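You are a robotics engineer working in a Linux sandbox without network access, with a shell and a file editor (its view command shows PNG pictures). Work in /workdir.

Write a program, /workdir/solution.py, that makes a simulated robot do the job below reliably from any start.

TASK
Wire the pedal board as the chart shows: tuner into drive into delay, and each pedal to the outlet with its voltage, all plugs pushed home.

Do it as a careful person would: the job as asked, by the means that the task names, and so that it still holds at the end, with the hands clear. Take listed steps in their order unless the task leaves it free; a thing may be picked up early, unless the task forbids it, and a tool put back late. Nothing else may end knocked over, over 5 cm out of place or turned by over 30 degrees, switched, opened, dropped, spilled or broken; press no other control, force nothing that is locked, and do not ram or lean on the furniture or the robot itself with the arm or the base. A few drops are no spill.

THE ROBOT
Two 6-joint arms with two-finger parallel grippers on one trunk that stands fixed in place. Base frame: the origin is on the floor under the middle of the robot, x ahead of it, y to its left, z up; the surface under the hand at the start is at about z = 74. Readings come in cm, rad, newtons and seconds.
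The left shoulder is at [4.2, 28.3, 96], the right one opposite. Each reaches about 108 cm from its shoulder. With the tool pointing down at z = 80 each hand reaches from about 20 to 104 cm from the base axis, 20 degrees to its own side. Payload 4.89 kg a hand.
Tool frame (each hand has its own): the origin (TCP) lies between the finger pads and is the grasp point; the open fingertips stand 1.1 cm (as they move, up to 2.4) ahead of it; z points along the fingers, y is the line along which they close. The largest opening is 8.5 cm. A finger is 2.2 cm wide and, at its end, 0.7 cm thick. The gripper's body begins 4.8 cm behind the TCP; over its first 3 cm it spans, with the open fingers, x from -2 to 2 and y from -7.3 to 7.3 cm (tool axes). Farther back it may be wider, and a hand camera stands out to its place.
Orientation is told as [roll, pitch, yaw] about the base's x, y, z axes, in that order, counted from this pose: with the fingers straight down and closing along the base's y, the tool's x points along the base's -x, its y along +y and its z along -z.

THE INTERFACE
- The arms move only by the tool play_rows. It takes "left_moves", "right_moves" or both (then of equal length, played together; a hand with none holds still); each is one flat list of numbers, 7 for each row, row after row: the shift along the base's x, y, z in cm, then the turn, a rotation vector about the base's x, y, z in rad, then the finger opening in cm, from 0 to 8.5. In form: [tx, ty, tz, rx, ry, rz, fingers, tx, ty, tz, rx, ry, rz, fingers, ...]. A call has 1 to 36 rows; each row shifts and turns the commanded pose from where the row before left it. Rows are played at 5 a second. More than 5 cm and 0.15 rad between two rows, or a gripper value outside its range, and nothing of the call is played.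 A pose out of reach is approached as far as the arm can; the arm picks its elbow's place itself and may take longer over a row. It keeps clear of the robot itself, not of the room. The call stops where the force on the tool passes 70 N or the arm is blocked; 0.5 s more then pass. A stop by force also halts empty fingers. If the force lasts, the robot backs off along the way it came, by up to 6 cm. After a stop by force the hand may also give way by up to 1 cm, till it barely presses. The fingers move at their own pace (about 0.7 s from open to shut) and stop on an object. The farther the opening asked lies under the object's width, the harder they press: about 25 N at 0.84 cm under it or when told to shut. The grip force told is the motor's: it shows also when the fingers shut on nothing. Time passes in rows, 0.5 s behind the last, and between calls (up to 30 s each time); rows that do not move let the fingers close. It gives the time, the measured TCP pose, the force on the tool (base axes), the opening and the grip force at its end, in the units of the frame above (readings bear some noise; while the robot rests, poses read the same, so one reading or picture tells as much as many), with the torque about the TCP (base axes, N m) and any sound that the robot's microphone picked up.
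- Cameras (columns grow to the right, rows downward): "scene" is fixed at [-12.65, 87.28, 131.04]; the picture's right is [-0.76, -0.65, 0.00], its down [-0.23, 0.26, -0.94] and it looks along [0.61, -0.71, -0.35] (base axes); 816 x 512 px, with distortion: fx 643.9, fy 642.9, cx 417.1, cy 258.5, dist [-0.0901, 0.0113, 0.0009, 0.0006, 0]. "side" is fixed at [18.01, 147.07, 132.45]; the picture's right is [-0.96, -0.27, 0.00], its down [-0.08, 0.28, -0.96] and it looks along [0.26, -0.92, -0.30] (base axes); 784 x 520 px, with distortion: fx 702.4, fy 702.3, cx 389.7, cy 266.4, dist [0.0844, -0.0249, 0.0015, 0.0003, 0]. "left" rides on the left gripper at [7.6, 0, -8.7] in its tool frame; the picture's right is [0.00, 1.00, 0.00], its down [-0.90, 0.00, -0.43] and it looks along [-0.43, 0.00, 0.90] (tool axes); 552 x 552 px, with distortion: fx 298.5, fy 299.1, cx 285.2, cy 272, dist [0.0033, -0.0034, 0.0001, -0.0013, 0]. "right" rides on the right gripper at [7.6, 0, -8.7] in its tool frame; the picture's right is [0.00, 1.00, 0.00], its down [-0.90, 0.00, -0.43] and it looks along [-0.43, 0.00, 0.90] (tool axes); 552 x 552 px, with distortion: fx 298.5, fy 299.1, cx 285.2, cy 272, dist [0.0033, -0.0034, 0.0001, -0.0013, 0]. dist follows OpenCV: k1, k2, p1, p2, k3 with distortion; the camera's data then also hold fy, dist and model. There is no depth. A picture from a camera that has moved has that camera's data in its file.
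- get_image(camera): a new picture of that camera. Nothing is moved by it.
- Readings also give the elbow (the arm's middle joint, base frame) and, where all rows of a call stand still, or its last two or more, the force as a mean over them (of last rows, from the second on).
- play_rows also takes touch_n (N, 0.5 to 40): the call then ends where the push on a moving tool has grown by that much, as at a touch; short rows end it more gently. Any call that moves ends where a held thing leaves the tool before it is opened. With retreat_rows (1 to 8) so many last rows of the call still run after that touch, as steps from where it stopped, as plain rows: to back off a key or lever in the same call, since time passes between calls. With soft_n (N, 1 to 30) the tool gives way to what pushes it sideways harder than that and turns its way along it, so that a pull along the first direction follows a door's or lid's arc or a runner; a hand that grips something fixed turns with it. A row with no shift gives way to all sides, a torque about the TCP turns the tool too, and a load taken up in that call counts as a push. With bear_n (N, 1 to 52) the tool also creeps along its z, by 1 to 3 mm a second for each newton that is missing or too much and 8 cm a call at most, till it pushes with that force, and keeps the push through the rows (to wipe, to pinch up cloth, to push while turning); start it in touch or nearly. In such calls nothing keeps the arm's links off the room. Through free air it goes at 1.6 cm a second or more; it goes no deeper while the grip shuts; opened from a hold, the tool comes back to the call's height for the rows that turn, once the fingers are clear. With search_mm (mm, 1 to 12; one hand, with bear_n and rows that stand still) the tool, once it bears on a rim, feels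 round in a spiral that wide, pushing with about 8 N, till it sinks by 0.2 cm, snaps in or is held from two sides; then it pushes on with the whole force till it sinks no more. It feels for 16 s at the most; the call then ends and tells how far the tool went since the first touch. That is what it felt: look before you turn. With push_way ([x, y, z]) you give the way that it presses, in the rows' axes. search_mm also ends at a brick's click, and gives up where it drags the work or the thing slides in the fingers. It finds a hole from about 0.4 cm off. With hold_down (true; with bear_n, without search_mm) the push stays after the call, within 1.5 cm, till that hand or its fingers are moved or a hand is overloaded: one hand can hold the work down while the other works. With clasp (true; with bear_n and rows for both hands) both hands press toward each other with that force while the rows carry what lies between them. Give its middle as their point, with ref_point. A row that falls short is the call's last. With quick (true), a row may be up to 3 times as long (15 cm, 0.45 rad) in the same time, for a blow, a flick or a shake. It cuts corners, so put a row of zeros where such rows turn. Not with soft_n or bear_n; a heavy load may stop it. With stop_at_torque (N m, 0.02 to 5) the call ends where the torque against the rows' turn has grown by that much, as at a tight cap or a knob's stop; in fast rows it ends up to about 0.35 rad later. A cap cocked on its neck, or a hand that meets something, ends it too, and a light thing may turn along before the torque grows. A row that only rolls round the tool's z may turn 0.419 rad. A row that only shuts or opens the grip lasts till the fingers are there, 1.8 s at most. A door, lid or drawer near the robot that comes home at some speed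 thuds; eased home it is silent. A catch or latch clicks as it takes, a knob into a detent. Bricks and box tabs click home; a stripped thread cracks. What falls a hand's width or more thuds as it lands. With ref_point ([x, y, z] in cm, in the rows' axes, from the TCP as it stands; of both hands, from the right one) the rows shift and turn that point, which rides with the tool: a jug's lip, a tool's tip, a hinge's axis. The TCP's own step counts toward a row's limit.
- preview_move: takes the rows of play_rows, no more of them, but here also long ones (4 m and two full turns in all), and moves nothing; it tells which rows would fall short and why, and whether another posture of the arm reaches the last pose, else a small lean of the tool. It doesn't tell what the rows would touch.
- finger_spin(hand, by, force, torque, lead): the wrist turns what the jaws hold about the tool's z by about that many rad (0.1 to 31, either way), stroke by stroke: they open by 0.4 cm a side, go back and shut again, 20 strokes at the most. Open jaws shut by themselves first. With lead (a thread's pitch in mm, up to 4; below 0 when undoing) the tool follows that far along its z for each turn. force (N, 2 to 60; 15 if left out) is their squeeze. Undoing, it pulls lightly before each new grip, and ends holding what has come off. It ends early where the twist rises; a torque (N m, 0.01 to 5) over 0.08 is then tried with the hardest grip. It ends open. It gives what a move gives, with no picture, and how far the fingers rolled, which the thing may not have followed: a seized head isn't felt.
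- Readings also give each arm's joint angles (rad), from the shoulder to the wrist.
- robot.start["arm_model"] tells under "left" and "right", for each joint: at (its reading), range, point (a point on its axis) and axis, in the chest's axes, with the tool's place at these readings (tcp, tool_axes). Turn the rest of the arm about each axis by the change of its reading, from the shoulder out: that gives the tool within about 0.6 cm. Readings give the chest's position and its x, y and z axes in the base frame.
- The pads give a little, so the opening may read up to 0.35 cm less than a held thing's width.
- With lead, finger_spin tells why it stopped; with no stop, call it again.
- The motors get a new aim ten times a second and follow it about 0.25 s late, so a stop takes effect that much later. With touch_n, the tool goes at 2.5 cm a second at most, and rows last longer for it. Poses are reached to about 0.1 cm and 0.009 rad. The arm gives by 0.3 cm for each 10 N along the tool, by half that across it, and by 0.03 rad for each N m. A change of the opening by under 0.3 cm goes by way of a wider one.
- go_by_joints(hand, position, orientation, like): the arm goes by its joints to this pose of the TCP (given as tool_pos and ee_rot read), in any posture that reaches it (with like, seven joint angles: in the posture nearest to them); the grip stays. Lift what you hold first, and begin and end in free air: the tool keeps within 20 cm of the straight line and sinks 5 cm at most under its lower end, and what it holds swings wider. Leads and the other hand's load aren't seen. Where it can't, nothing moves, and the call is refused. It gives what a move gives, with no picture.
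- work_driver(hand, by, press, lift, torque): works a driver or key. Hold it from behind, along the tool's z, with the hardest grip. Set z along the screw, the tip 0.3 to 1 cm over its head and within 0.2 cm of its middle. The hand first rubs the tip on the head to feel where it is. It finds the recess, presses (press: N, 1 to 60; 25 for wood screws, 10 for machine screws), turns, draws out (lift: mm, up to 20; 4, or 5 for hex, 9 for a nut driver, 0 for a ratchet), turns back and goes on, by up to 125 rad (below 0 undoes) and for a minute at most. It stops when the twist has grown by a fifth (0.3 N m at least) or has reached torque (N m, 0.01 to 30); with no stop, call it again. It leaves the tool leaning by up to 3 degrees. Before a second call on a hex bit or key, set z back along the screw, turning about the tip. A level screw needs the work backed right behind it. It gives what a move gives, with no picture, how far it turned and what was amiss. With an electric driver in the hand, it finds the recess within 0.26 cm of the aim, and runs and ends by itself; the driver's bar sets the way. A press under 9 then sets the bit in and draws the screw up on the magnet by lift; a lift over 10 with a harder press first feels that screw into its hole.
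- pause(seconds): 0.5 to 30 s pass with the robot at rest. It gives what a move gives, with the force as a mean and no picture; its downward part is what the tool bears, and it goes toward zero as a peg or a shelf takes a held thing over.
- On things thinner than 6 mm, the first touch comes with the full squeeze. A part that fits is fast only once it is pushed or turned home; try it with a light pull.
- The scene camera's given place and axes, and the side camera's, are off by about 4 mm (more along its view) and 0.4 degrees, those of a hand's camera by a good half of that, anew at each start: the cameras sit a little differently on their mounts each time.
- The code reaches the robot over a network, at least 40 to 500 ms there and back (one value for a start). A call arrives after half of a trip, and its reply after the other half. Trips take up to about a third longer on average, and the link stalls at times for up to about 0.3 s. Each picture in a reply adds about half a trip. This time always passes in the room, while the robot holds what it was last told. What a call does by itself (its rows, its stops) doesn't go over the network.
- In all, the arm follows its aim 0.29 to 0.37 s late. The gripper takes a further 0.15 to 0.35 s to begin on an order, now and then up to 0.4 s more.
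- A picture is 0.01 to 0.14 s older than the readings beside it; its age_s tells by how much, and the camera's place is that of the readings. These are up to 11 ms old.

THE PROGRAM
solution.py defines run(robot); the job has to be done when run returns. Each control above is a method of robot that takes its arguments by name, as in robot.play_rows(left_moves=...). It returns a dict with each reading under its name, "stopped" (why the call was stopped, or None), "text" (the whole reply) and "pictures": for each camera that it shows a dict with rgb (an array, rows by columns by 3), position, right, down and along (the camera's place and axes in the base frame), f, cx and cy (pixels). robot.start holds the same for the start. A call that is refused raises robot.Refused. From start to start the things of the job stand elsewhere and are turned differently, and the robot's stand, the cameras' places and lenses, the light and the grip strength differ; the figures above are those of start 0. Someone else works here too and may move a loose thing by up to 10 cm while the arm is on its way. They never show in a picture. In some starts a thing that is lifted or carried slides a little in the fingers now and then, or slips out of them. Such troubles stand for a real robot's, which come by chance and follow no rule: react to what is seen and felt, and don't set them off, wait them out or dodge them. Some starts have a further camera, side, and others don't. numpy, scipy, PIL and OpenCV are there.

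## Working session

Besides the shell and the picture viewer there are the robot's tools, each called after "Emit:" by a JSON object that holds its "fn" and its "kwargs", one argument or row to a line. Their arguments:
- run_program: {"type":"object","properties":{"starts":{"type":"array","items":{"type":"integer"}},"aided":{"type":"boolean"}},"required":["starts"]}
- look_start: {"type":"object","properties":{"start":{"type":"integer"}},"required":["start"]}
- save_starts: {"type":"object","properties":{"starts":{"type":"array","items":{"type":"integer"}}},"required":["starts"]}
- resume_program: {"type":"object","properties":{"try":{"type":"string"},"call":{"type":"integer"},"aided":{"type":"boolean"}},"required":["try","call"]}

Start 0 reads:
time_s: 0.0
left_tool_pos: [66.28, 20.45, 97.63]
left_ee_rot: [0.0, 0.0, 0.0]
left_force: [-0.7, -0.8, 0.4]
left_torque: [0.02, -0.01, 0.01]
left_gripper_width: 8.5
left_grip_force: 0.0
left_joint angles: [0.133, 0.382, 0.0, 1.545, 1.925, 1.571, 0.133]
left_elbow: [21.75, 39.06, 135.6]
right_tool_pos: [63.02, -37.65, 108.33]
right_ee_rot: [-0.002, 0.0, 0.0]
right_force: [-0.1, 0.0, -0.2]
right_torque: [0.02, 0.02, -0.02]
right_gripper_width: 8.52
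right_grip_force: 0.0
right_joint angles: [-0.159, 0.161, 0.0, 1.55, 1.71, 1.573, -0.159]
right_elbow: [12.75, -42.47, 137.94]
chest position: [-0.0, 0.0, 96.01]
chest axes: [[1.0, -0.0002, 0.0], [0.0002, 1.0, 0.0], [0.0, 0.0, 1.0]]
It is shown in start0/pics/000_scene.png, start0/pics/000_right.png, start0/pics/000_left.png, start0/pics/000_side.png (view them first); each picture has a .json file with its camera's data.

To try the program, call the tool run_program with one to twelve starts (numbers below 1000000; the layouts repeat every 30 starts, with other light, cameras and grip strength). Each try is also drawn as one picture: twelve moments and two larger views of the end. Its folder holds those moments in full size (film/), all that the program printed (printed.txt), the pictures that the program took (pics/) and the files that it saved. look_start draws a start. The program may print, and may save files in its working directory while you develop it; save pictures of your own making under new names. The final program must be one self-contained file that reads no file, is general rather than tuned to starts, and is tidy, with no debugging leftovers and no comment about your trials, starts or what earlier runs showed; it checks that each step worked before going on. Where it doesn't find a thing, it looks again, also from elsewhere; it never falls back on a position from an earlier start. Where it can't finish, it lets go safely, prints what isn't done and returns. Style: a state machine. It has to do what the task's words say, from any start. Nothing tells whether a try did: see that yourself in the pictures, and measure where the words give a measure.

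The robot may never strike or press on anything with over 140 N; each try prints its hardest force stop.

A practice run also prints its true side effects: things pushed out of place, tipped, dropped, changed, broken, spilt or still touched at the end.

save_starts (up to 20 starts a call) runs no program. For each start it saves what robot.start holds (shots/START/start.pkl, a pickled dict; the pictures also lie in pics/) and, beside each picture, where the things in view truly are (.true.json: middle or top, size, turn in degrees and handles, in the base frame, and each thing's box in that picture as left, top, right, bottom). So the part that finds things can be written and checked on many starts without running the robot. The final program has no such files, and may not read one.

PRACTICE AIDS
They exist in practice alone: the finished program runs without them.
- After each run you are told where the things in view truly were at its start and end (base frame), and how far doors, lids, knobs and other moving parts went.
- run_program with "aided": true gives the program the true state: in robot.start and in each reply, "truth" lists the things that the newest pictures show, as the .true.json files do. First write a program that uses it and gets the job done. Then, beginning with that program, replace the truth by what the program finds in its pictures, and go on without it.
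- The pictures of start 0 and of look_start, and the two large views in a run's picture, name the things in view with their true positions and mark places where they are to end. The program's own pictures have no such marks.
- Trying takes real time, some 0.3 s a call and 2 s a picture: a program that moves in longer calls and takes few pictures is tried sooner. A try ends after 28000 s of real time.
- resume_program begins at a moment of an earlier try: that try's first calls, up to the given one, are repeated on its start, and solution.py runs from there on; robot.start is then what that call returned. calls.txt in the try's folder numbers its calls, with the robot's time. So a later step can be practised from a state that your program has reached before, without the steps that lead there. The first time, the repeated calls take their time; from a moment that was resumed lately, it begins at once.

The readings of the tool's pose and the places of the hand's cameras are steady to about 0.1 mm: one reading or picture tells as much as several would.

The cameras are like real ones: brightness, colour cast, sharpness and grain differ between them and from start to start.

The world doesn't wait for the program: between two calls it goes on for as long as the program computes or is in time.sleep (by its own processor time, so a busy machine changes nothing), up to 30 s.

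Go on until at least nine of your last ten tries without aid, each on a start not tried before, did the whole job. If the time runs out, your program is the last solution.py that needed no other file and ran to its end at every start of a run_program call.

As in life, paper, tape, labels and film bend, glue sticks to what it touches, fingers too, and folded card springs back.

```bash
cd /workdir; ls -laR . | head -50; cat start0/pics/*.json; nproc; free -g; python3 -c "import cv2, scipy, numpy; print(cv2.__version__, scipy.__version__, numpy.__version__)"; python3 --version
```

```text
.:
total 16
drwxr-xr-x  4 agent agent 4096 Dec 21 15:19 .
drwxr-xr-x 22 root  root  4096 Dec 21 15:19 ..
drwxr-xr-x  2 agent agent 4096 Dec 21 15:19 pics
drwxr-xr-x  3 agent agent 4096 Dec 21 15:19 start0

./pics:
total 8
drwxr-xr-x 2 agent agent 4096 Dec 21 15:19 .
drwxr-xr-x 4 agent agent 4096 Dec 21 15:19 ..

./start0:
total 12
drwxr-xr-x 3 agent agent 4096 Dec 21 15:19 .
drwxr-xr-x 4 agent agent 4096 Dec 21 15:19 ..
drwxr-xr-x 2 agent agent 4096 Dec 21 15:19 pics

./start0/pics:
total 1740
drwxr-xr-x 2 agent agent   4096 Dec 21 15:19 .
drwxr-xr-x 3 agent agent   4096 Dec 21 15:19 ..
-rw-r--r-- 1 agent agent    273 Jan  1  1970 000_left.json
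-rw-r--r-- 1 agent agent 359757 Jan  1  1970 000_left.png
-rw-r--r-- 1 agent agent    273 Jan  1  1970 000_right.json
-rw-r--r-- 1 agent agent 361069 Jan  1  1970 000_right.png
-rw-r--r-- 1 agent agent    276 Jan  1  1970 000_scene.json
-rw-r--r-- 1 agent agent 529019 Jan  1  1970 000_scene.png
-rw-r--r-- 1 agent agent    274 Jan  1  1970 000_side.json
-rw-r--r-- 1 agent agent 496433 Jan  1  1970 000_side.png
{"position": [58.79, 20.5, 106.32], "right": [0.0008, 1.0, -0.0005], "down": [0.9024, -0.0005, 0.4308], "along": [0.4308, -0.0008, -0.9024], "f": 298.5, "cx": 285.2, "cy": 272.0, "fy": 299.1, "dist": [0.0033, -0.0034, 0.0001, -0.0013, 0], "model": "radial", "age_s": 0.054}{"position": [55.29, -37.5, 117.09], "right": [0.0008, 1.0, -0.0025], "down": [0.9022, 0.0004, 0.4315], "along": [0.4315, -0.0026, -0.9022], "f": 298.5, "cx": 285.2, "cy": 272.0, "fy": 299.1, "dist": [0.0033, -0.0034, 0.0001, -0.0013, 0], "model": "radial", "age_s": 0.026}{"position": [-12.65, 87.28, 131.04], "right": [-0.7561, -0.6545, 0.0], "down": [-0.2277, 0.2631, -0.9375], "along": [0.6136, -0.7088, -0.3479], "f": 643.9, "cx": 417.1, "cy": 258.5, "fy": 642.9, "dist": [-0.0901, 0.0113, 0.0009, 0.0006, 0], "model": "radial", "age_s": 0.041}{"position": [18.01, 147.07, 132.45], "right": [-0.9623, -0.2721, 0.0], "down": [-0.0805, 0.2847, -0.9552], "along": [0.26, -0.9192, -0.2959], "f": 702.4, "cx": 389.7, "cy": 266.4, "fy": 702.3, "dist": [0.0844, -0.0249, 0.0015, 0.0003, 0], "model": "radial", "age_s": 0.026}2
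               total        used        free      shared  buff/cache   available
Mem:               3           0           3           0           0           3
Swap:              0           0           0
4.12.0 1.16.1 2.3.5
Python 3.13.15
```

View /workdir/start0/pics/000_scene.png

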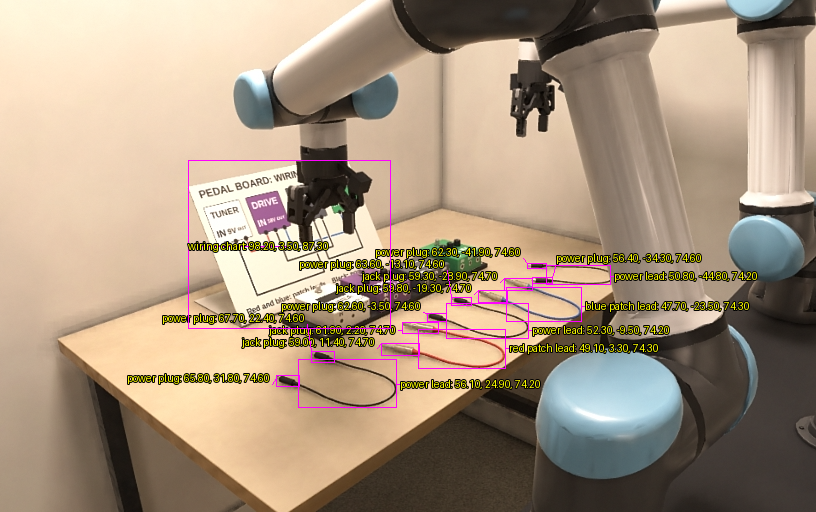

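View /workdir/start0/pics/000_left.png

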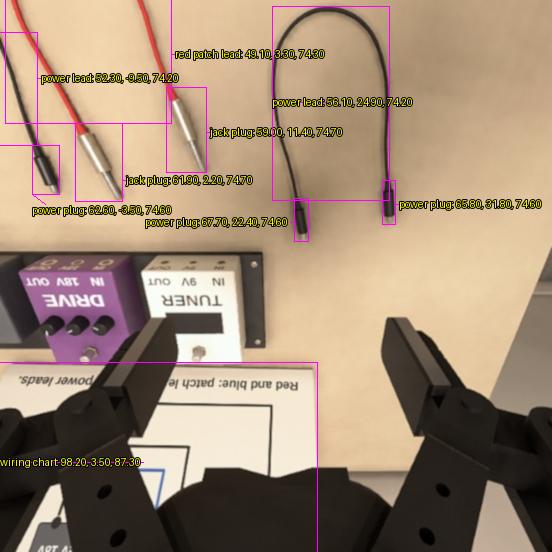

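View /workdir/start0/pics/000_right.png

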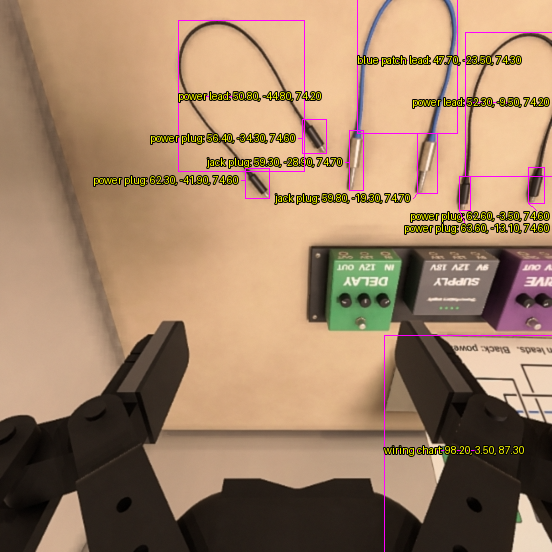

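View /workdir/start0/pics/000_side.png

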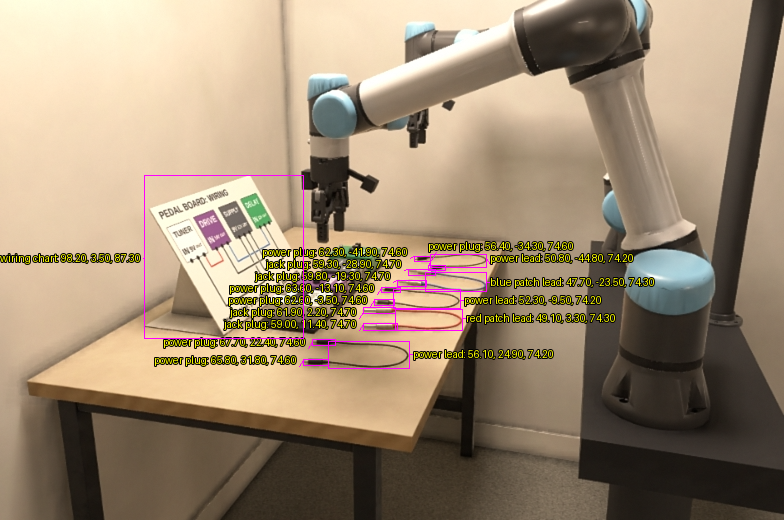

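Emit:
{"fn": "save_starts", "kwargs": {
  "starts": [0,1,2,3,4,5,6,7,8,9,10,11,12,13,14,15,16,17,18,19]
}}

```text
shots/0: start.pkl, pics/000_scene.true.json, pics/000_right.true.json, pics/000_left.true.json, pics/000_side.true.json
shots/1: start.pkl, pics/000_scene.true.json, pics/000_right.true.json, pics/000_left.true.json, pics/000_side.true.json
shots/2: start.pkl, pics/000_scene.true.json, pics/000_right.true.json, pics/000_left.true.json, pics/000_side.true.json
shots/3: start.pkl, pics/000_scene.true.json, pics/000_right.true.json, pics/000_left.true.json, pics/000_side.true.json
shots/4: start.pkl, pics/000_scene.true.json, pics/000_right.true.json, pics/000_left.true.json, pics/000_side.true.json
shots/5: start.pkl, pics/000_scene.true.json, pics/000_right.true.json, pics/000_left.true.json, pics/000_side.true.json
shots/6: start.pkl, pics/000_scene.true.json, pics/000_right.true.json, pics/000_left.true.json, pics/000_side.true.json
shots/7: start.pkl, pics/000_scene.true.json, pics/000_right.true.json, pics/000_left.true.json, pics/000_side.true.json
shots/8: start.pkl, pics/000_scene.true.json, pics/000_right.true.json, pics/000_left.true.json, pics/000_side.true.json
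shots/9: start.pkl, pics/000_scene.true.json, pics/000_right.true.json, pics/000_left.true.json, pics/000_side.true.json
shots/10: start.pkl, pics/000_scene.true.json, pics/000_right.true.json, pics/000_left.true.json, pics/000_side.true.json
shots/11: start.pkl, pics/000_scene.true.json, pics/000_right.true.json, pics/000_left.true.json, pics/000_side.true.json
shots/12: start.pkl, pics/000_scene.true.json, pics/000_right.true.json, pics/000_left.true.json, pics/000_side.true.json
shots/13: start.pkl, pics/000_scene.true.json, pics/000_right.true.json, pics/000_left.true.json, pics/000_side.true.json
shots/14: start.pkl, pics/000_scene.true.json, pics/000_right.true.json, pics/000_left.true.json, pics/000_side.true.json
shots/15: start.pkl, pics/000_scene.true.json, pics/000_right.true.json, pics/000_left.true.json, pics/000_side.true.json
shots/16: start.pkl, pics/000_scene.true.json, pics/000_right.true.json, pics/000_left.true.json, pics/000_side.true.json
shots/17: start.pkl, pics/000_scene.true.json, pics/000_right.true.json, pics/000_left.true.json, pics/000_side.true.json
shots/18: start.pkl, pics/000_scene.true.json, pics/000_right.true.json, pics/000_left.true.json, pics/000_side.true.json
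shots/19: start.pkl, pics/000_scene.true.json, pics/000_right.true.json, pics/000_left.true.json, pics/000_side.true.json
```

```bash
cd /workdir; ls shots/0 shots/0/pics; cat shots/0/pics/000_scene.true.json; echo; cat shots/0/pics/000_left.true.json; python3 -c "
import pickle
s=pickle.load(open('shots/0/start.pkl','rb'))
for k,v in s.items():
    if k=='pictures':
        for c,p in v.items(): print(c,{a:(b if a!='rgb' else b.shape) for a,b in p.items()})
    else: print(k,repr(v))
"
```

```text
shots/0:
pics
start.pkl

shots/0/pics:
000_left.json
000_left.png
000_left.true.json
000_right.json
000_right.png
000_right.true.json
000_scene.json
000_scene.png
000_scene.true.json
000_side.json
000_side.png
000_side.true.json
{"time_s": 0.0, "things": [{"name": "red patch lead", "centre": [49.1, 3.3, 74.3], "corners": [[58.4, 1.1, 74.7], [55.5, 10.2, 74.7], [43.5, 5.3, 74.2], [45.3, -1.3, 74.2]], "top_z": 74.7, "box": [418, 329, 505, 368]}, {"name": "jack plug", "centre": [59.0, 11.4, 74.7], "size": [1.4, 1.4, 7.6], "yaw": -73.0, "tilt": 90, "foot_top_z": [74.0, 75.4], "box": [381, 343, 419, 355]}, {"name": "jack plug", "centre": [61.9, 2.2, 74.7], "size": [1.4, 1.4, 7.6], "yaw": -73.0, "tilt": 90, "foot_top_z": [74.0, 75.4], "box": [402, 322, 438, 333]}, {"name": "blue patch lead", "centre": [47.7, -23.5, 74.3], "corners": [[56.1, -19.1, 74.7], [43.1, -19.7, 74.2], [42.6, -26.5, 74.2], [55.7, -28.7, 74.7]], "top_z": 74.7, "box": [506, 287, 581, 321]}, {"name": "jack plug", "centre": [59.8, -19.3, 74.7], "size": [1.4, 1.4, 7.6], "yaw": -92.0, "tilt": 90, "foot_top_z": [74.0, 75.4], "box": [478, 290, 507, 302]}, {"name": "jack plug", "centre": [59.3, -28.9, 74.7], "size": [1.4, 1.4, 7.6], "yaw": -92.0, "tilt": 90, "foot_top_z": [74.0, 75.4], "box": [504, 278, 532, 290]}, {"name":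 "power lead", "centre": [56.1, 24.9, 74.2], "corners": [[65.5, 22.0, 74.6], [63.5, 31.4, 74.6], [50.4, 27.3, 74.2], [51.7, 20.5, 74.2]], "top_z": 74.6, "box": [298, 359, 396, 407]}, {"name": "power plug", "centre": [65.8, 31.8, 74.6], "size": [1.2, 1.2, 4.8], "yaw": -78.0, "tilt": 90, "foot_top_z": [74.0, 75.2], "box": [276, 375, 299, 386]}, {"name": "power plug", "centre": [67.7, 22.4, 74.6], "size": [1.2, 1.2, 4.8], "yaw": -78.0, "tilt": 90, "foot_top_z": [74.0, 75.2], "box": [311, 351, 334, 362]}, {"name": "power lead", "centre": [52.3, -9.5, 74.2], "corners": [[61.3, -13.3, 74.6], [60.3, -3.8, 74.6], [46.8, -6.6, 74.2], [47.5, -13.5, 74.2]], "top_z": 74.6, "box": [446, 303, 528, 338]}, {"name": "power plug", "centre": [62.6, -3.5, 74.6], "size": [1.2, 1.2, 4.8], "yaw": -84.0, "tilt": 90, "foot_top_z": [74.0, 75.2], "box": [427, 313, 446, 321]}, {"name": "power plug", "centre": [63.6, -13.1, 74.6], "size": [1.2, 1.2, 4.8], "yaw": -84.0, "tilt": 90, "foot_top_z": [74.0, 75.2], "box": [451, 297, 471, 305]}, {"name": "power lead", "centre": [50.8, -44.8, 74.2], "corners": [[60.5, -43.3, 74.6], [54.6, -35.7, 74.6], [44.6, -44.8, 74.2], [48.8, -50.7, 74.2]], "top_z": 74.6, "box": [546, 265, 610, 284]}, {"name": "power plug", "centre": [56.4, -34.3, 74.6], "size": [1.2, 1.2, 4.8], "yaw": -52.0, "tilt": 90, "foot_top_z": [74.0, 75.2], "box": [532, 277, 552, 283]}, {"name": "power plug", "centre": [62.3, -41.9, 74.6], "size": [1.2, 1.2, 4.8], "yaw": -52.0, "tilt": 90, "foot_top_z": [74.0, 75.2], "box": [527, 263, 546, 268]}, {"name": "wiring chart", "centre": [98.2, 3.5, 87.3], "size": [42.0, 19.3, 26.5], "yaw": -92.0, "tilt": 0, "foot_top_z": [74.0, 100.5], "box": [188, 160, 390, 328]}]}
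{"time_s": 0.0, "things": [{"name": "red patch lead", "centre": [49.1, 3.3, 74.3], "corners": [[58.4, 1.1, 74.7], [55.5, 10.2, 74.7], [43.5, 5.3, 74.2], [45.3, -1.3, 74.2]], "top_z": 74.7, "box": [5, -16, 171, 123]}, {"name": "jack plug", "centre": [59.0, 11.4, 74.7], "size": [1.4, 1.4, 7.6], "yaw": -73.0, "tilt": 90, "foot_top_z": [74.0, 75.4], "box": [166, 87, 206, 172]}, {"name": "jack plug", "centre": [61.9, 2.2, 74.7], "size": [1.4, 1.4, 7.6], "yaw": -73.0, "tilt": 90, "foot_top_z": [74.0, 75.4], "box": [75, 123, 122, 201]}, {"name": "blue patch lead", "centre": [47.7, -23.5, 74.3], "corners": [[56.1, -19.1, 74.7], [43.1, -19.7, 74.2], [42.6, -26.5, 74.2], [55.7, -28.7, 74.7]], "top_z": 74.7}, {"name": "jack plug", "centre": [59.8, -19.3, 74.7], "size": [1.4, 1.4, 7.6], "yaw": -92.0, "tilt": 90, "foot_top_z": [74.0, 75.4]}, {"name": "jack plug", "centre": [59.3, -28.9, 74.7], "size": [1.4, 1.4, 7.6], "yaw": -92.0, "tilt": 90, "foot_top_z": [74.0, 75.4]}, {"name": "power lead", "centre": [56.1, 24.9, 74.2], "corners": [[65.5, 22.0, 74.6], [63.5, 31.4, 74.6], [50.4, 27.3, 74.2], [51.7, 20.5, 74.2]], "top_z": 74.6, "box": [272, 6, 389, 200]}, {"name": "power plug", "centre": [65.8, 31.8, 74.6], "size": [1.2, 1.2, 4.8], "yaw": -78.0, "tilt": 90, "foot_top_z": [74.0, 75.2], "box": [382, 180, 395, 224]}, {"name": "power plug", "centre": [67.7, 22.4, 74.6], "size": [1.2, 1.2, 4.8], "yaw": -78.0, "tilt": 90, "foot_top_z": [74.0, 75.2], "box": [294, 198, 308, 241]}, {"name": "power lead", "centre": [52.3, -9.5, 74.2], "corners": [[61.3, -13.3, 74.6], [60.3, -3.8, 74.6], [46.8, -6.6, 74.2], [47.5, -13.5, 74.2]], "top_z": 74.6, "box": [-3, 32, 37, 145]}, {"name": "power plug", "centre": [62.6, -3.5, 74.6], "size": [1.2, 1.2, 4.8], "yaw": -84.0, "tilt": 90, "foot_top_z": [74.0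, 75.2], "box": [32, 145, 59, 194]}, {"name": "power plug", "centre": [63.6, -13.1, 74.6], "size": [1.2, 1.2, 4.8], "yaw": -84.0, "tilt": 90, "foot_top_z": [74.0, 75.2]}, {"name": "power lead", "centre": [50.8, -44.8, 74.2], "corners": [[60.5, -43.3, 74.6], [54.6, -35.7, 74.6], [44.6, -44.8, 74.2], [48.8, -50.7, 74.2]], "top_z": 74.6}, {"name": "power plug", "centre": [56.4, -34.3, 74.6], "size": [1.2, 1.2, 4.8], "yaw": -52.0, "tilt": 90, "foot_top_z": [74.0, 75.2]}, {"name": "power plug", "centre": [62.3, -41.9, 74.6], "size": [1.2, 1.2, 4.8], "yaw": -52.0, "tilt": 90, "foot_top_z": [74.0, 75.2]}, {"name": "wiring chart", "centre": [98.2, 3.5, 87.3], "size": [42.0, 19.3, 26.5], "yaw": -92.0, "tilt": 0, "foot_top_z": [74.0, 100.5], "box": [-4, 362, 317, 560]}]}stopped None
text 'time_s: 0.0\nleft_tool_pos: [66.28, 20.45, 97.63]\nleft_ee_rot: [0.0, 0.0, 0.0]\nleft_force: [-0.7, -0.8, 0.4]\nleft_torque: [0.02, -0.01, 0.01]\nleft_gripper_width: 8.5\nleft_grip_force: 0.0\nleft_joint angles: [0.133, 0.382, 0.0, 1.545, 1.925, 1.571, 0.133]\nleft_elbow: [21.75, 39.06, 135.6]\nright_tool_pos: [63.02, -37.65, 108.33]\nright_ee_rot: [-0.002, 0.0, 0.0]\nright_force: [-0.1, 0.0, -0.2]\nright_torque: [0.02, 0.02, -0.02]\nright_gripper_width: 8.52\nright_grip_force: 0.0\nright_joint angles: [-0.159, 0.161, 0.0, 1.55, 1.71, 1.573, -0.159]\nright_elbow: [12.75, -42.47, 137.94]\nchest position: [-0.0, 0.0, 96.01]\nchest axes: [[1.0, -0.0002, 0.0], [0.0002, 1.0, 0.0], [0.0, 0.0, 1.0]]'
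time_s 0.0
left_tool_pos [66.28, 20.45, 97.63]
left_ee_rot [0.0, 0.0, 0.0]
left_force [-0.7, -0.8, 0.4]
left_torque [0.02, -0.01, 0.01]
left_gripper_width 8.5
left_grip_force 0.0
left_joint angles [0.133, 0.382, 0.0, 1.545, 1.925, 1.571, 0.133]
left_elbow [21.75, 39.06, 135.6]
right_tool_pos [63.02, -37.65, 108.33]
right_ee_rot [-0.002, 0.0, 0.0]
right_force [-0.1, 0.0, -0.2]
right_torque [0.02, 0.02, -0.02]
right_gripper_width 8.52
right_grip_force 0.0
right_joint angles [-0.159, 0.161, 0.0, 1.55, 1.71, 1.573, -0.159]
right_elbow [12.75, -42.47, 137.94]
chest position [-0.0, 0.0, 96.01]
chest axes [[1.0, -0.0002, 0.0], [0.0002, 1.0, 0.0], [0.0, 0.0, 1.0]]
scene {'position': array([-12.65,  87.28, 131.04]), 'right': array([-0.7561, -0.6545,  0.    ]), 'down': array([-0.2277,  0.2631, -0.9375]), 'along': array([ 0.6136, -0.7088, -0.3479]), 'f': 643.9, 'cx': 417.1, 'cy': 258.5, 'fy': 642.9, 'dist': array([-0.0901,  0.0113,  0.0009,  0.0006,  0.    ]), 'model': 'radial', 'age_s': 0.041, 'rgb': (512, 816, 3)}
right {'position': array([ 55.29, -37.5 , 117.09]), 'right': array([ 8.0e-04,  1.0e+00, -2.5e-03]), 'down': array([9.022e-01, 4.000e-04, 4.315e-01]), 'along': array([ 0.4315, -0.0026, -0.9022]), 'f': 298.5, 'cx': 285.2, 'cy': 272.0, 'fy': 299.1, 'dist': array([ 0.0033, -0.0034,  0.0001, -0.0013,  0.    ]), 'model': 'radial', 'age_s': 0.026, 'rgb': (552, 552, 3)}
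left {'position': array([ 58.79,  20.5 , 106.32]), 'right': array([ 8.e-04,  1.e+00, -5.e-04]), 'down': array([ 9.024e-01, -5.000e-04,  4.308e-01]), 'along': array([ 4.308e-01, -8.000e-04, -9.024e-01]), 'f': 298.5, 'cx': 285.2, 'cy': 272.0, 'fy': 299.1, 'dist': array([ 0.0033, -0.0034,  0.0001, -0.0013,  0.    ]), 'model': 'radial', 'age_s': 0.054, 'rgb': (552, 552, 3)}
side {'position': array([ 18.01, 147.07, 132.45]), 'right': array([-0.9623, -0.2721,  0.    ]), 'down': array([-0.0805,  0.2847, -0.9552]), 'along': array([ 0.26  , -0.9192, -0.2959]), 'f': 702.4, 'cx': 389.7, 'cy': 266.4, 'fy': 702.3, 'dist': array([ 0.0844, -0.0249,  0.0015,  0.0003,  0.    ]), 'model': 'radial', 'age_s': 0.026, 'rgb': (520, 784, 3)}
arm_model {'left': {'at': [0.13195, 0.38153, 0.0, 1.54392, 1.92545, 1.5708, 0.13177], 'range': [[-2.96706, 2.96706], [-1.65806, 1.95477], [0.0, 0.0], [0.03491, 2.86234], [-1.15192, 4.76475], [-2.96706, 2.96706], [-3.05433, 3.05433]], 'point': [[6.0, 42.0, 0.0], [4.18, 28.32, 0.0], [4.18, 28.32, 0.0], [21.6, 39.22, 39.44], [58.04, 34.38, 25.83], [56.37, 21.79, 25.83], [66.28, 20.48, 15.83]], 'axis': [[0.0, 0.0, -1.0], [0.1316, 0.9913, 0.0], [0.0, 0.0, 0.0], [0.1316, 0.9913, 0.0], [-0.1316, -0.9913, 0.0], [0.9913, -0.1316, 0.0], [0.0, 0.0001, 1.0]], 'slides': [False, False, False, False, False, False, False], 'tcp': [66.28, 20.48, 1.63], 'tool_axes': [[-1.0, 0.0002, 0.0], [0.0002, 1.0, -0.0001], [0.0, -0.0001, -1.0]]}, 'right': {'at': [-0.15917, 0.16022, 0.0, 1.54968, 1.71095, 1.57289, -0.15952], 'range': [[-2.96706, 2.96706], [-1.65806, 1.95477], [0.0, 0.0], [0.03491, 2.86234], [-1.15192, 4.76475], [-2.96706, 2.96706], [-3.05433, 3.05433]], 'point': [[6.0, -42.0, 0.0], [8.19, -28.37, 0.0], [8.19, -28.37, 0.0], [12.8, -42.38, 41.96], [51.14, -48.54, 36.52], [53.15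, -36.0, 36.53], [63.03, -37.61, 26.54]], 'axis': [[0.0, 0.0, 1.0], [0.1586, 0.9873, 0.0], [0.0, 0.0, 0.0], [0.1586, 0.9873, 0.0], [-0.1586, -0.9873, 0.0], [-0.9873, 0.1586, -0.0011], [0.0008, -0.0023, -1.0]], 'slides': [False, False, False, False, False, False, False], 'tcp': [63.04, -37.64, 12.33], 'tool_axes': [[-1.0, -0.0002, -0.0008], [-0.0002, 1.0, -0.0023], [0.0008, -0.0023, -1.0]]}}
```

```bash
cd /workdir; mkdir -p dev; cat > dev/mont.py <<'E'
import sys,cv2,numpy as np
def mont(ims,cols,scale=1.0,labels=None):
    out=[]
    h=max(i.shape[0] for i in ims); w=max(i.shape[1] for i in ims)
    for k,i in enumerate(ims):
        c=np.zeros((h,w,3),np.uint8); c[:i.shape[0],:i.shape[1]]=i
        c=cv2.resize(c,None,fx=scale,fy=scale,interpolation=cv2.INTER_AREA if scale<1 else cv2.INTER_CUBIC)
        if labels: cv2.putText(c,str(labels[k]),(5,18),0,0.55,(0,0,0),3); cv2.putText(c,str(labels[k]),(5,18),0,0.55,(0,255,255),1)
        out.append(c)
    while len(out)%cols: out.append(np.zeros_like(out[0]))
    return np.vstack([np.hstack(out[r:r+cols]) for r in range(0,len(out),cols)])
if __name__=='__main__':
    o,cols,scale=sys.argv[1],int(sys.argv[2]),float(sys.argv[3])
    fs=sys.argv[4:]
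    cv2.imwrite(o,mont([cv2.imread(f) for f in fs],cols,scale,[f[-28:] for f in fs]))
E
python3 dev/mont.py dev/m1.png 3 0.8 $(for i in 0 1 2 3 4 5 6 7 8; do echo shots/$i/pics/000_scene.png; done)
python3 dev/mont.py dev/m2.png 4 0.9 $(for i in 1 2 3 4 5 6; do echo shots/$i/pics/000_right.png shots/$i/pics/000_left.png; done)
python3 -c "
import pickle,json
for i in range(20):
    s=pickle.load(open(f'shots/{i}/start.pkl','rb'))
    print(i,s['left_tool_pos'],s['left_ee_rot'],s['right_tool_pos'],s['chest position'],s['chest axes'][0],[(c,p['rgb'].shape[:2],p['f']) for c,p in s['pictures'].items()])
    T={}
    for c in s['pictures']:
        for t in json.load(open(f'shots/{i}/pics/000_{c}.true.json'))['things']:
            T[(t['name'],tuple(t['centre']))]=t
    print('   ',[(t['name'][:5],t['centre'][:2],t.get('yaw')) for t in T.values() if 'plug' in t['name'] or 'chart' in t['name']], set(t['name'] for t in T.values())-{'jack plug','power plug','power lead','red patch lead','blue patch lead','wiring chart'}, [t['foot_top_z'] for t in T.values() if 'chart' in t['name']])
"
```

```text
0 [66.28, 20.45, 97.63] [0.0, 0.0, 0.0] [63.02, -37.65, 108.33] [-0.0, 0.0, 96.01] [1.0, -0.0002, 0.0] [('scene', (512, 816), 643.9), ('right', (552, 552), 298.5), ('left', (552, 552), 298.5), ('side', (520, 784), 702.4)]
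    [('jack ', [59.0, 11.4], -73.0), ('jack ', [61.9, 2.2], -73.0), ('jack ', [59.8, -19.3], -92.0), ('jack ', [59.3, -28.9], -92.0), ('power', [65.8, 31.8], -78.0), ('power', [67.7, 22.4], -78.0), ('power', [62.6, -3.5], -84.0), ('power', [63.6, -13.1], -84.0), ('power', [56.4, -34.3], -52.0), ('power', [62.3, -41.9], -52.0), ('wirin', [98.2, 3.5], -92.0)] set() [[74.0, 100.5]]
1 [50.4, 24.56, 108.13] [0.0, 0.0, 0.0] [53.88, -15.46, 102.79] [0.01, 0.01, 96.0] [1.0, -0.0002, 0.0] [('scene', (512, 816), 643.9), ('right', (552, 552), 298.5), ('left', (552, 552), 298.5), ('side', (520, 784), 702.4)]
    [('jack ', [62.1, 20.8], -90.0), ('jack ', [62.1, 11.1], -90.0), ('jack ', [65.1, 3.0], -94.0), ('jack ', [64.4, -6.7], -94.0), ('power', [63.2, 40.0], -65.0), ('power', [67.3, 31.3], -65.0), ('power', [60.4, -1.0], -89.0), ('power', [60.3, -10.6], -90.0), ('power', [60.2, -22.1], -56.0), ('power', [65.5, -30.1], -56.0)] set() []
2 [56.65, 24.28, 108.47] [0.0, 0.0, 0.0] [51.68, -21.73, 104.89] [-0.01, 0.01, 95.99] [1.0, -0.0002, 0.0] [('scene', (512, 816), 643.9), ('right', (552, 552), 298.5), ('left', (552, 552), 298.5), ('side', (520, 784), 702.4)]
    [('jack ', [70.3, 20.9], -96.0), ('jack ', [69.3, 11.3], -96.0), ('jack ', [61.2, 1.8], -77.0), ('jack ', [63.8, -7.4], -74.0), ('power', [77.3, 40.0], -123.0), ('power', [72.1, 32.0], -123.0), ('power', [64.8, 6.4], -97.0), ('power', [63.4, -3.1], -94.0), ('power', [61.7, -14.1], -73.0), ('power', [64.5, -23.3], -73.0)] set() []
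3 [58.57, 23.48, 100.71] [0.0, 0.0, 0.0] [51.52, -22.04, 98.88] [-0.0, -0.0, 96.02] [1.0, -0.0002, 0.0] [('scene', (512, 816), 643.9), ('right', (552, 552), 298.5), ('left', (552, 552), 298.5), ('side', (520, 784), 672.4)]
    [('jack ', [63.0, 11.8], -108.0), ('jack ', [60.0, 2.7], -105.0), ('jack ', [62.1, -8.4], -71.0), ('jack ', [65.2, -17.5], -71.0), ('power', [73.9, 42.6], -106.0), ('power', [71.3, 33.3], -106.0), ('power', [61.2, 6.9], -87.0), ('power', [62.1, -2.7], -85.0), ('power', [75.9, -28.4], -111.0), ('power', [72.5, -37.3], -111.0)] set() []
4 [55.43, 23.16, 106.39] [0.0, 0.0, 0.0] [63.45, -31.78, 103.03] [-0.0, 0.01, 96.01] [1.0, -0.0002, 0.0] [('scene', (512, 816), 643.9), ('right', (552, 552), 298.5), ('left', (552, 552), 298.5), ('side', (520, 784), 702.4)]
    [('jack ', [76.9, 12.0], -77.0), ('jack ', [79.2, 2.6], -77.0), ('jack ', [78.5, -8.6], -88.0), ('jack ', [78.8, -18.2], -88.0), ('power', [61.7, 26.7], -52.0), ('power', [67.7, 19.2], -52.0), ('power', [77.6, 6.8], -92.0), ('power', [77.2, -2.8], -92.0), ('power', [70.6, -23.5], -66.0), ('power', [74.6, -32.2], -66.0)] set() []
5 [52.58, 19.44, 102.08] [0.0, 0.0, 0.0] [58.4, -23.89, 103.06] [-0.0, 0.01, 95.99] [1.0, -0.0002, 0.0] [('scene', (512, 816), 632.0), ('right', (552, 552), 298.5), ('left', (552, 552), 298.5), ('side', (520, 784), 702.4)]
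    [('jack ', [61.8, 12.2], -103.0), ('jack ', [59.6, 2.9], -103.0), ('jack ', [67.9, -7.9], -110.0), ('jack ', [64.5, -16.9], -111.0), ('power', [71.9, 35.8], -115.0), ('power', [67.8, 27.1], -115.0), ('power', [69.0, -2.6], -89.0), ('power', [69.2, -12.2], -89.0), ('power', [61.6, -24.2], -100.0), ('power', [59.9, -33.6], -100.0)] set() []
6 [57.44, 20.12, 104.57] [0.0, 0.0, 0.0] [60.73, -33.32, 101.03] [0.01, 0.0, 95.99] [1.0, -0.0002, 0.0] [('scene', (512, 816), 635.4), ('right', (552, 552), 298.5), ('left', (552, 552), 298.5), ('side', (520, 784), 702.4)]
    [('jack ', [59.0, 3.4], -92.0), ('jack ', [58.6, -6.2], -91.0), ('jack ', [59.7, -17.9], -111.0), ('jack ', [56.3, -26.8], -111.0), ('power', [58.5, 28.2], -85.0), ('power', [59.3, 18.7], -85.0), ('power', [57.0, -2.1], -74.0), ('power', [59.9, -11.3], -72.0), ('power', [65.9, -23.0], -113.0), ('power', [62.3, -31.8], -113.0)] set() []
7 [68.54, 36.95, 102.25] [0.0, 0.0, 0.0] [59.1, -28.54, 102.04] [0.01, 0.0, 96.0] [1.0, -0.0002, 0.0] [('scene', (512, 816), 643.9), ('right', (552, 552), 298.5), ('left', (552, 552), 298.5), ('side', (520, 784), 702.4)]
    [('jack ', [62.9, 20.2], -98.0), ('jack ', [61.6, 10.7], -98.0), ('jack ', [66.4, -9.2], -64.0), ('jack ', [70.7, -17.8], -63.0), ('power', [76.0, 42.0], -88.0), ('power', [76.4, 32.4], -88.0), ('power', [69.7, 6.6], -101.0), ('power', [67.9, -2.8], -101.0), ('power', [72.3, -26.3], -69.0), ('power', [75.8, -35.3], -69.0)] set() []
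8 [65.91, 32.98, 100.02] [0.0, 0.0, 0.0] [62.85, -19.24, 100.75] [-0.01, 0.01, 96.01] [1.0, -0.0002, 0.0] [('scene', (512, 816), 635.1), ('right', (552, 552), 298.5), ('left', (552, 552), 298.5), ('side', (520, 784), 702.4)]
    [('jack ', [59.5, 21.4], -85.0), ('jack ', [60.3, 11.9], -85.0), ('jack ', [58.0, -8.1], -122.0), ('jack ', [53.0, -16.3], -122.0), ('power', [44.9, 29.2], -83.0), ('power', [46.1, 19.9], -82.0), ('power', [60.8, 8.2], -103.0), ('power', [58.6, -1.2], -103.0), ('power', [57.4, -25.2], -80.0), ('power', [59.2, -34.6], -80.0), ('wirin', [95.0, 6.8], -88.0)] set() [[74.0, 100.5]]
9 [66.52, 28.54, 105.2] [0.0, 0.0, 0.0] [62.19, -26.94, 99.55] [-0.01, -0.0, 96.0] [1.0, -0.0002, 0.0] [('scene', (512, 816), 643.9), ('right', (552, 552), 298.5), ('left', (552, 552), 298.5), ('side', (520, 784), 702.4)]
    [('jack ', [71.2, 21.4], -104.0), ('jack ', [69.0, 12.1], -104.0), ('jack ', [70.1, -7.5], -98.0), ('jack ', [68.9, -17.0], -98.0), ('power', [71.1, 35.3], -88.0), ('power', [71.5, 25.7], -88.0), ('power', [71.2, 6.8], -91.0), ('power', [71.1, -2.8], -91.0), ('power', [59.2, -13.5], -57.0), ('power', [64.4, -21.4], -57.0)] set() []
10 [52.3, 20.17, 108.3] [0.0, 0.0, 0.0] [71.54, -32.73, 101.32] [-0.0, 0.01, 96.0] [1.0, -0.0002, 0.0] [('scene', (512, 816), 643.9), ('right', (552, 552), 298.5), ('left', (552, 552), 298.5), ('side', (520, 784), 702.4)]
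    [('jack ', [56.6, 21.0], -68.0), ('jack ', [59.5, 11.2], -69.0), ('jack ', [54.3, 1.9], -100.0), ('jack ', [52.7, -7.4], -100.0), ('power', [67.3, 28.3], -91.0), ('power', [67.1, 18.7], -91.0), ('power', [64.2, 6.1], -105.0), ('power', [61.7, -3.1], -105.0), ('power', [66.5, -13.6], -121.0), ('power', [61.5, -21.8], -121.0)] set() []
11 [63.43, 34.97, 99.28] [0.0, 0.0, 0.0] [60.55, -19.27, 108.2] [-0.01, 0.02, 95.99] [1.0, -0.0002, 0.0] [('scene', (512, 816), 643.9), ('right', (552, 552), 298.5), ('left', (552, 552), 298.5), ('side', (520, 784), 702.4)]
    [('jack ', [61.9, 22.3], -77.0), ('jack ', [64.0, 12.9], -77.0), ('jack ', [65.0, 1.5], -72.0), ('jack ', [68.0, -7.7], -72.0), ('power', [77.1, 44.2], -54.0), ('power', [82.8, 36.5], -54.0), ('power', [62.8, 6.4], -79.0), ('power', [64.6, -3.0], -79.0), ('power', [66.2, -14.4], -88.0), ('power', [66.5, -24.0], -88.0)] set() []
12 [70.84, 33.76, 99.44] [0.0, 0.0, 0.0] [58.46, -33.29, 105.83] [0.0, -0.01, 96.01] [1.0, -0.0002, 0.0] [('scene', (512, 816), 643.9), ('right', (552, 552), 298.5), ('left', (552, 552), 298.5), ('side', (520, 784), 702.4)]
    [('jack ', [67.0, 16.9], -117.0), ('jack ', [62.7, 8.3], -117.0), ('jack ', [68.8, -11.5], -101.0), ('jack ', [67.0, -20.8], -101.0), ('power', [67.0, 30.8], -51.0), ('power', [73.0, 23.4], -51.0), ('power', [70.4, -6.7], -105.0), ('power', [67.9, -15.9], -105.0), ('power', [59.0, -20.2], -112.0), ('power', [55.4, -29.0], -112.0)] set() []
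13 [58.77, 23.21, 105.83] [0.0, 0.0, 0.0] [59.07, -26.42, 103.67] [0.01, 0.02, 96.0] [1.0, -0.0002, 0.0] [('scene', (512, 816), 570.0), ('right', (552, 552), 298.5), ('left', (552, 552), 298.5), ('side', (520, 784), 702.4)]
    [('jack ', [78.2, 20.8], -95.0), ('jack ', [77.4, 11.2], -95.0), ('jack ', [73.9, -9.7], -81.0), ('jack ', [75.3, -19.1], -82.0), ('power', [77.4, 38.1], -90.0), ('power', [77.4, 28.5], -90.0), ('power', [76.4, 14.5], -89.0), ('power', [76.5, 4.9], -89.0), ('power', [80.1, -25.5], -115.0), ('power', [75.9, -34.2], -115.0)] set() []
14 [69.93, 31.74, 101.35] [0.0, 0.0, 0.0] [60.07, -17.38, 99.14] [0.01, 0.01, 95.98] [1.0, -0.0002, 0.0] [('scene', (512, 816), 643.9), ('right', (552, 552), 298.5), ('left', (552, 552), 298.5), ('side', (520, 784), 702.4)]
    [('jack ', [65.7, 10.6], -95.0), ('jack ', [64.9, 1.1], -95.0), ('jack ', [71.7, -8.6], -70.0), ('jack ', [75.0, -17.7], -70.0), ('power', [76.9, 35.4], -113.0), ('power', [73.2, 26.5], -113.0), ('power', [69.2, 6.6], -93.0), ('power', [68.7, -3.0], -93.0), ('power', [70.3, -26.6], -89.0), ('power', [70.5, -36.2], -89.0)] set() []
15 [59.7, 35.65, 103.89] [0.0, 0.0, 0.0] [64.51, -26.62, 104.14] [0.01, -0.01, 96.0] [1.0, -0.0002, 0.0] [('scene', (512, 816), 498.7), ('right', (552, 552), 298.5), ('left', (552, 552), 298.5), ('side', (520, 784), 652.5)]
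    [('jack ', [56.7, 21.2], -85.0), ('jack ', [59.3, 11.9], -82.0), ('jack ', [51.5, -10.1], -62.0), ('jack ', [56.1, -18.5], -62.0), ('power', [64.4, 39.5], -116.0), ('power', [60.2, 31.0], -116.0), ('power', [59.1, 17.0], -96.0), ('power', [57.5, 7.3], -88.0), ('power', [66.3, -26.9], -110.0), ('power', [62.9, -35.9], -110.0)] set() []
16 [52.85, 18.72, 105.36] [0.0, 0.0, 0.0] [61.18, -22.04, 108.53] [-0.0, 0.0, 95.98] [1.0, -0.0002, 0.0] [('scene', (512, 816), 643.9), ('right', (552, 552), 298.5), ('left', (552, 552), 298.5), ('side', (520, 784), 702.4)]
    [('jack ', [57.6, 19.9], -106.0), ('jack ', [55.0, 10.6], -106.0), ('jack ', [65.3, -8.4], -108.0), ('jack ', [62.4, -17.5], -108.0), ('power', [72.7, 44.4], -72.0), ('power', [75.6, 35.3], -72.0), ('power', [66.8, 5.9], -89.0), ('power', [66.9, -3.7], -89.0), ('power', [69.9, -26.9], -96.0), ('power', [68.9, -36.5], -96.0)] set() []
17 [59.73, 23.79, 104.08] [0.0, 0.0, 0.0] [53.12, -17.85, 108.3] [-0.01, 0.0, 96.0] [1.0, 0.0, 0.0] [('scene', (512, 816), 582.3), ('right', (552, 552), 298.5), ('left', (552, 552), 298.5), ('side', (520, 784), 702.4)]
    [('jack ', [68.9, 12.0], -85.0), ('jack ', [69.7, 2.5], -85.0), ('jack ', [74.3, -8.3], -72.0), ('jack ', [77.3, -17.5], -72.0), ('power', [68.2, 33.7], -82.0), ('power', [69.6, 24.4], -82.0), ('power', [76.8, 9.5], -67.0), ('power', [80.6, 0.7], -67.0), ('power', [81.7, -24.1], -90.0), ('power', [81.7, -33.7], -90.0)] set() []
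18 [72.13, 34.04, 101.69] [0.0, 0.0, 0.0] [67.97, -25.07, 105.56] [-0.01, 0.01, 96.0] [1.0, -0.0002, 0.0] [('scene', (512, 816), 643.9), ('right', (552, 552), 298.5), ('left', (552, 552), 298.5), ('side', (520, 784), 702.4)]
    [('jack ', [69.7, 16.5], -69.0), ('jack ', [73.2, 7.6], -69.0), ('jack ', [72.3, -11.5], -84.0), ('jack ', [73.3, -21.0], -84.0), ('power', [79.1, 37.1], -95.0), ('power', [78.3, 27.6], -95.0), ('power', [74.7, 3.1], -87.0), ('power', [75.3, -6.5], -87.0), ('power', [70.5, -31.8], -97.0), ('power', [69.3, -41.4], -97.0)] set() []
19 [57.78, 16.84, 99.86] [0.0, 0.0, 0.0] [55.48, -29.83, 106.11] [-0.03, -0.0, 96.01] [1.0, 0.0, 0.0] [('scene', (512, 816), 643.9), ('right', (552, 552), 298.5), ('left', (552, 552), 298.5), ('side', (520, 784), 702.4)]
    [('jack ', [69.1, 5.8], -90.0), ('jack ', [69.1, -3.9], -90.0), ('jack ', [71.3, -12.7], -81.0), ('jack ', [72.8, -22.2], -81.0), ('power', [84.8, 39.4], -100.0), ('power', [83.1, 29.9], -100.0), ('power', [68.4, 0.6], -89.0), ('power', [68.6, -9.0], -89.0), ('power', [75.5, -33.8], -58.0), ('power', [80.5, -41.9], -58.0)] set() []
```

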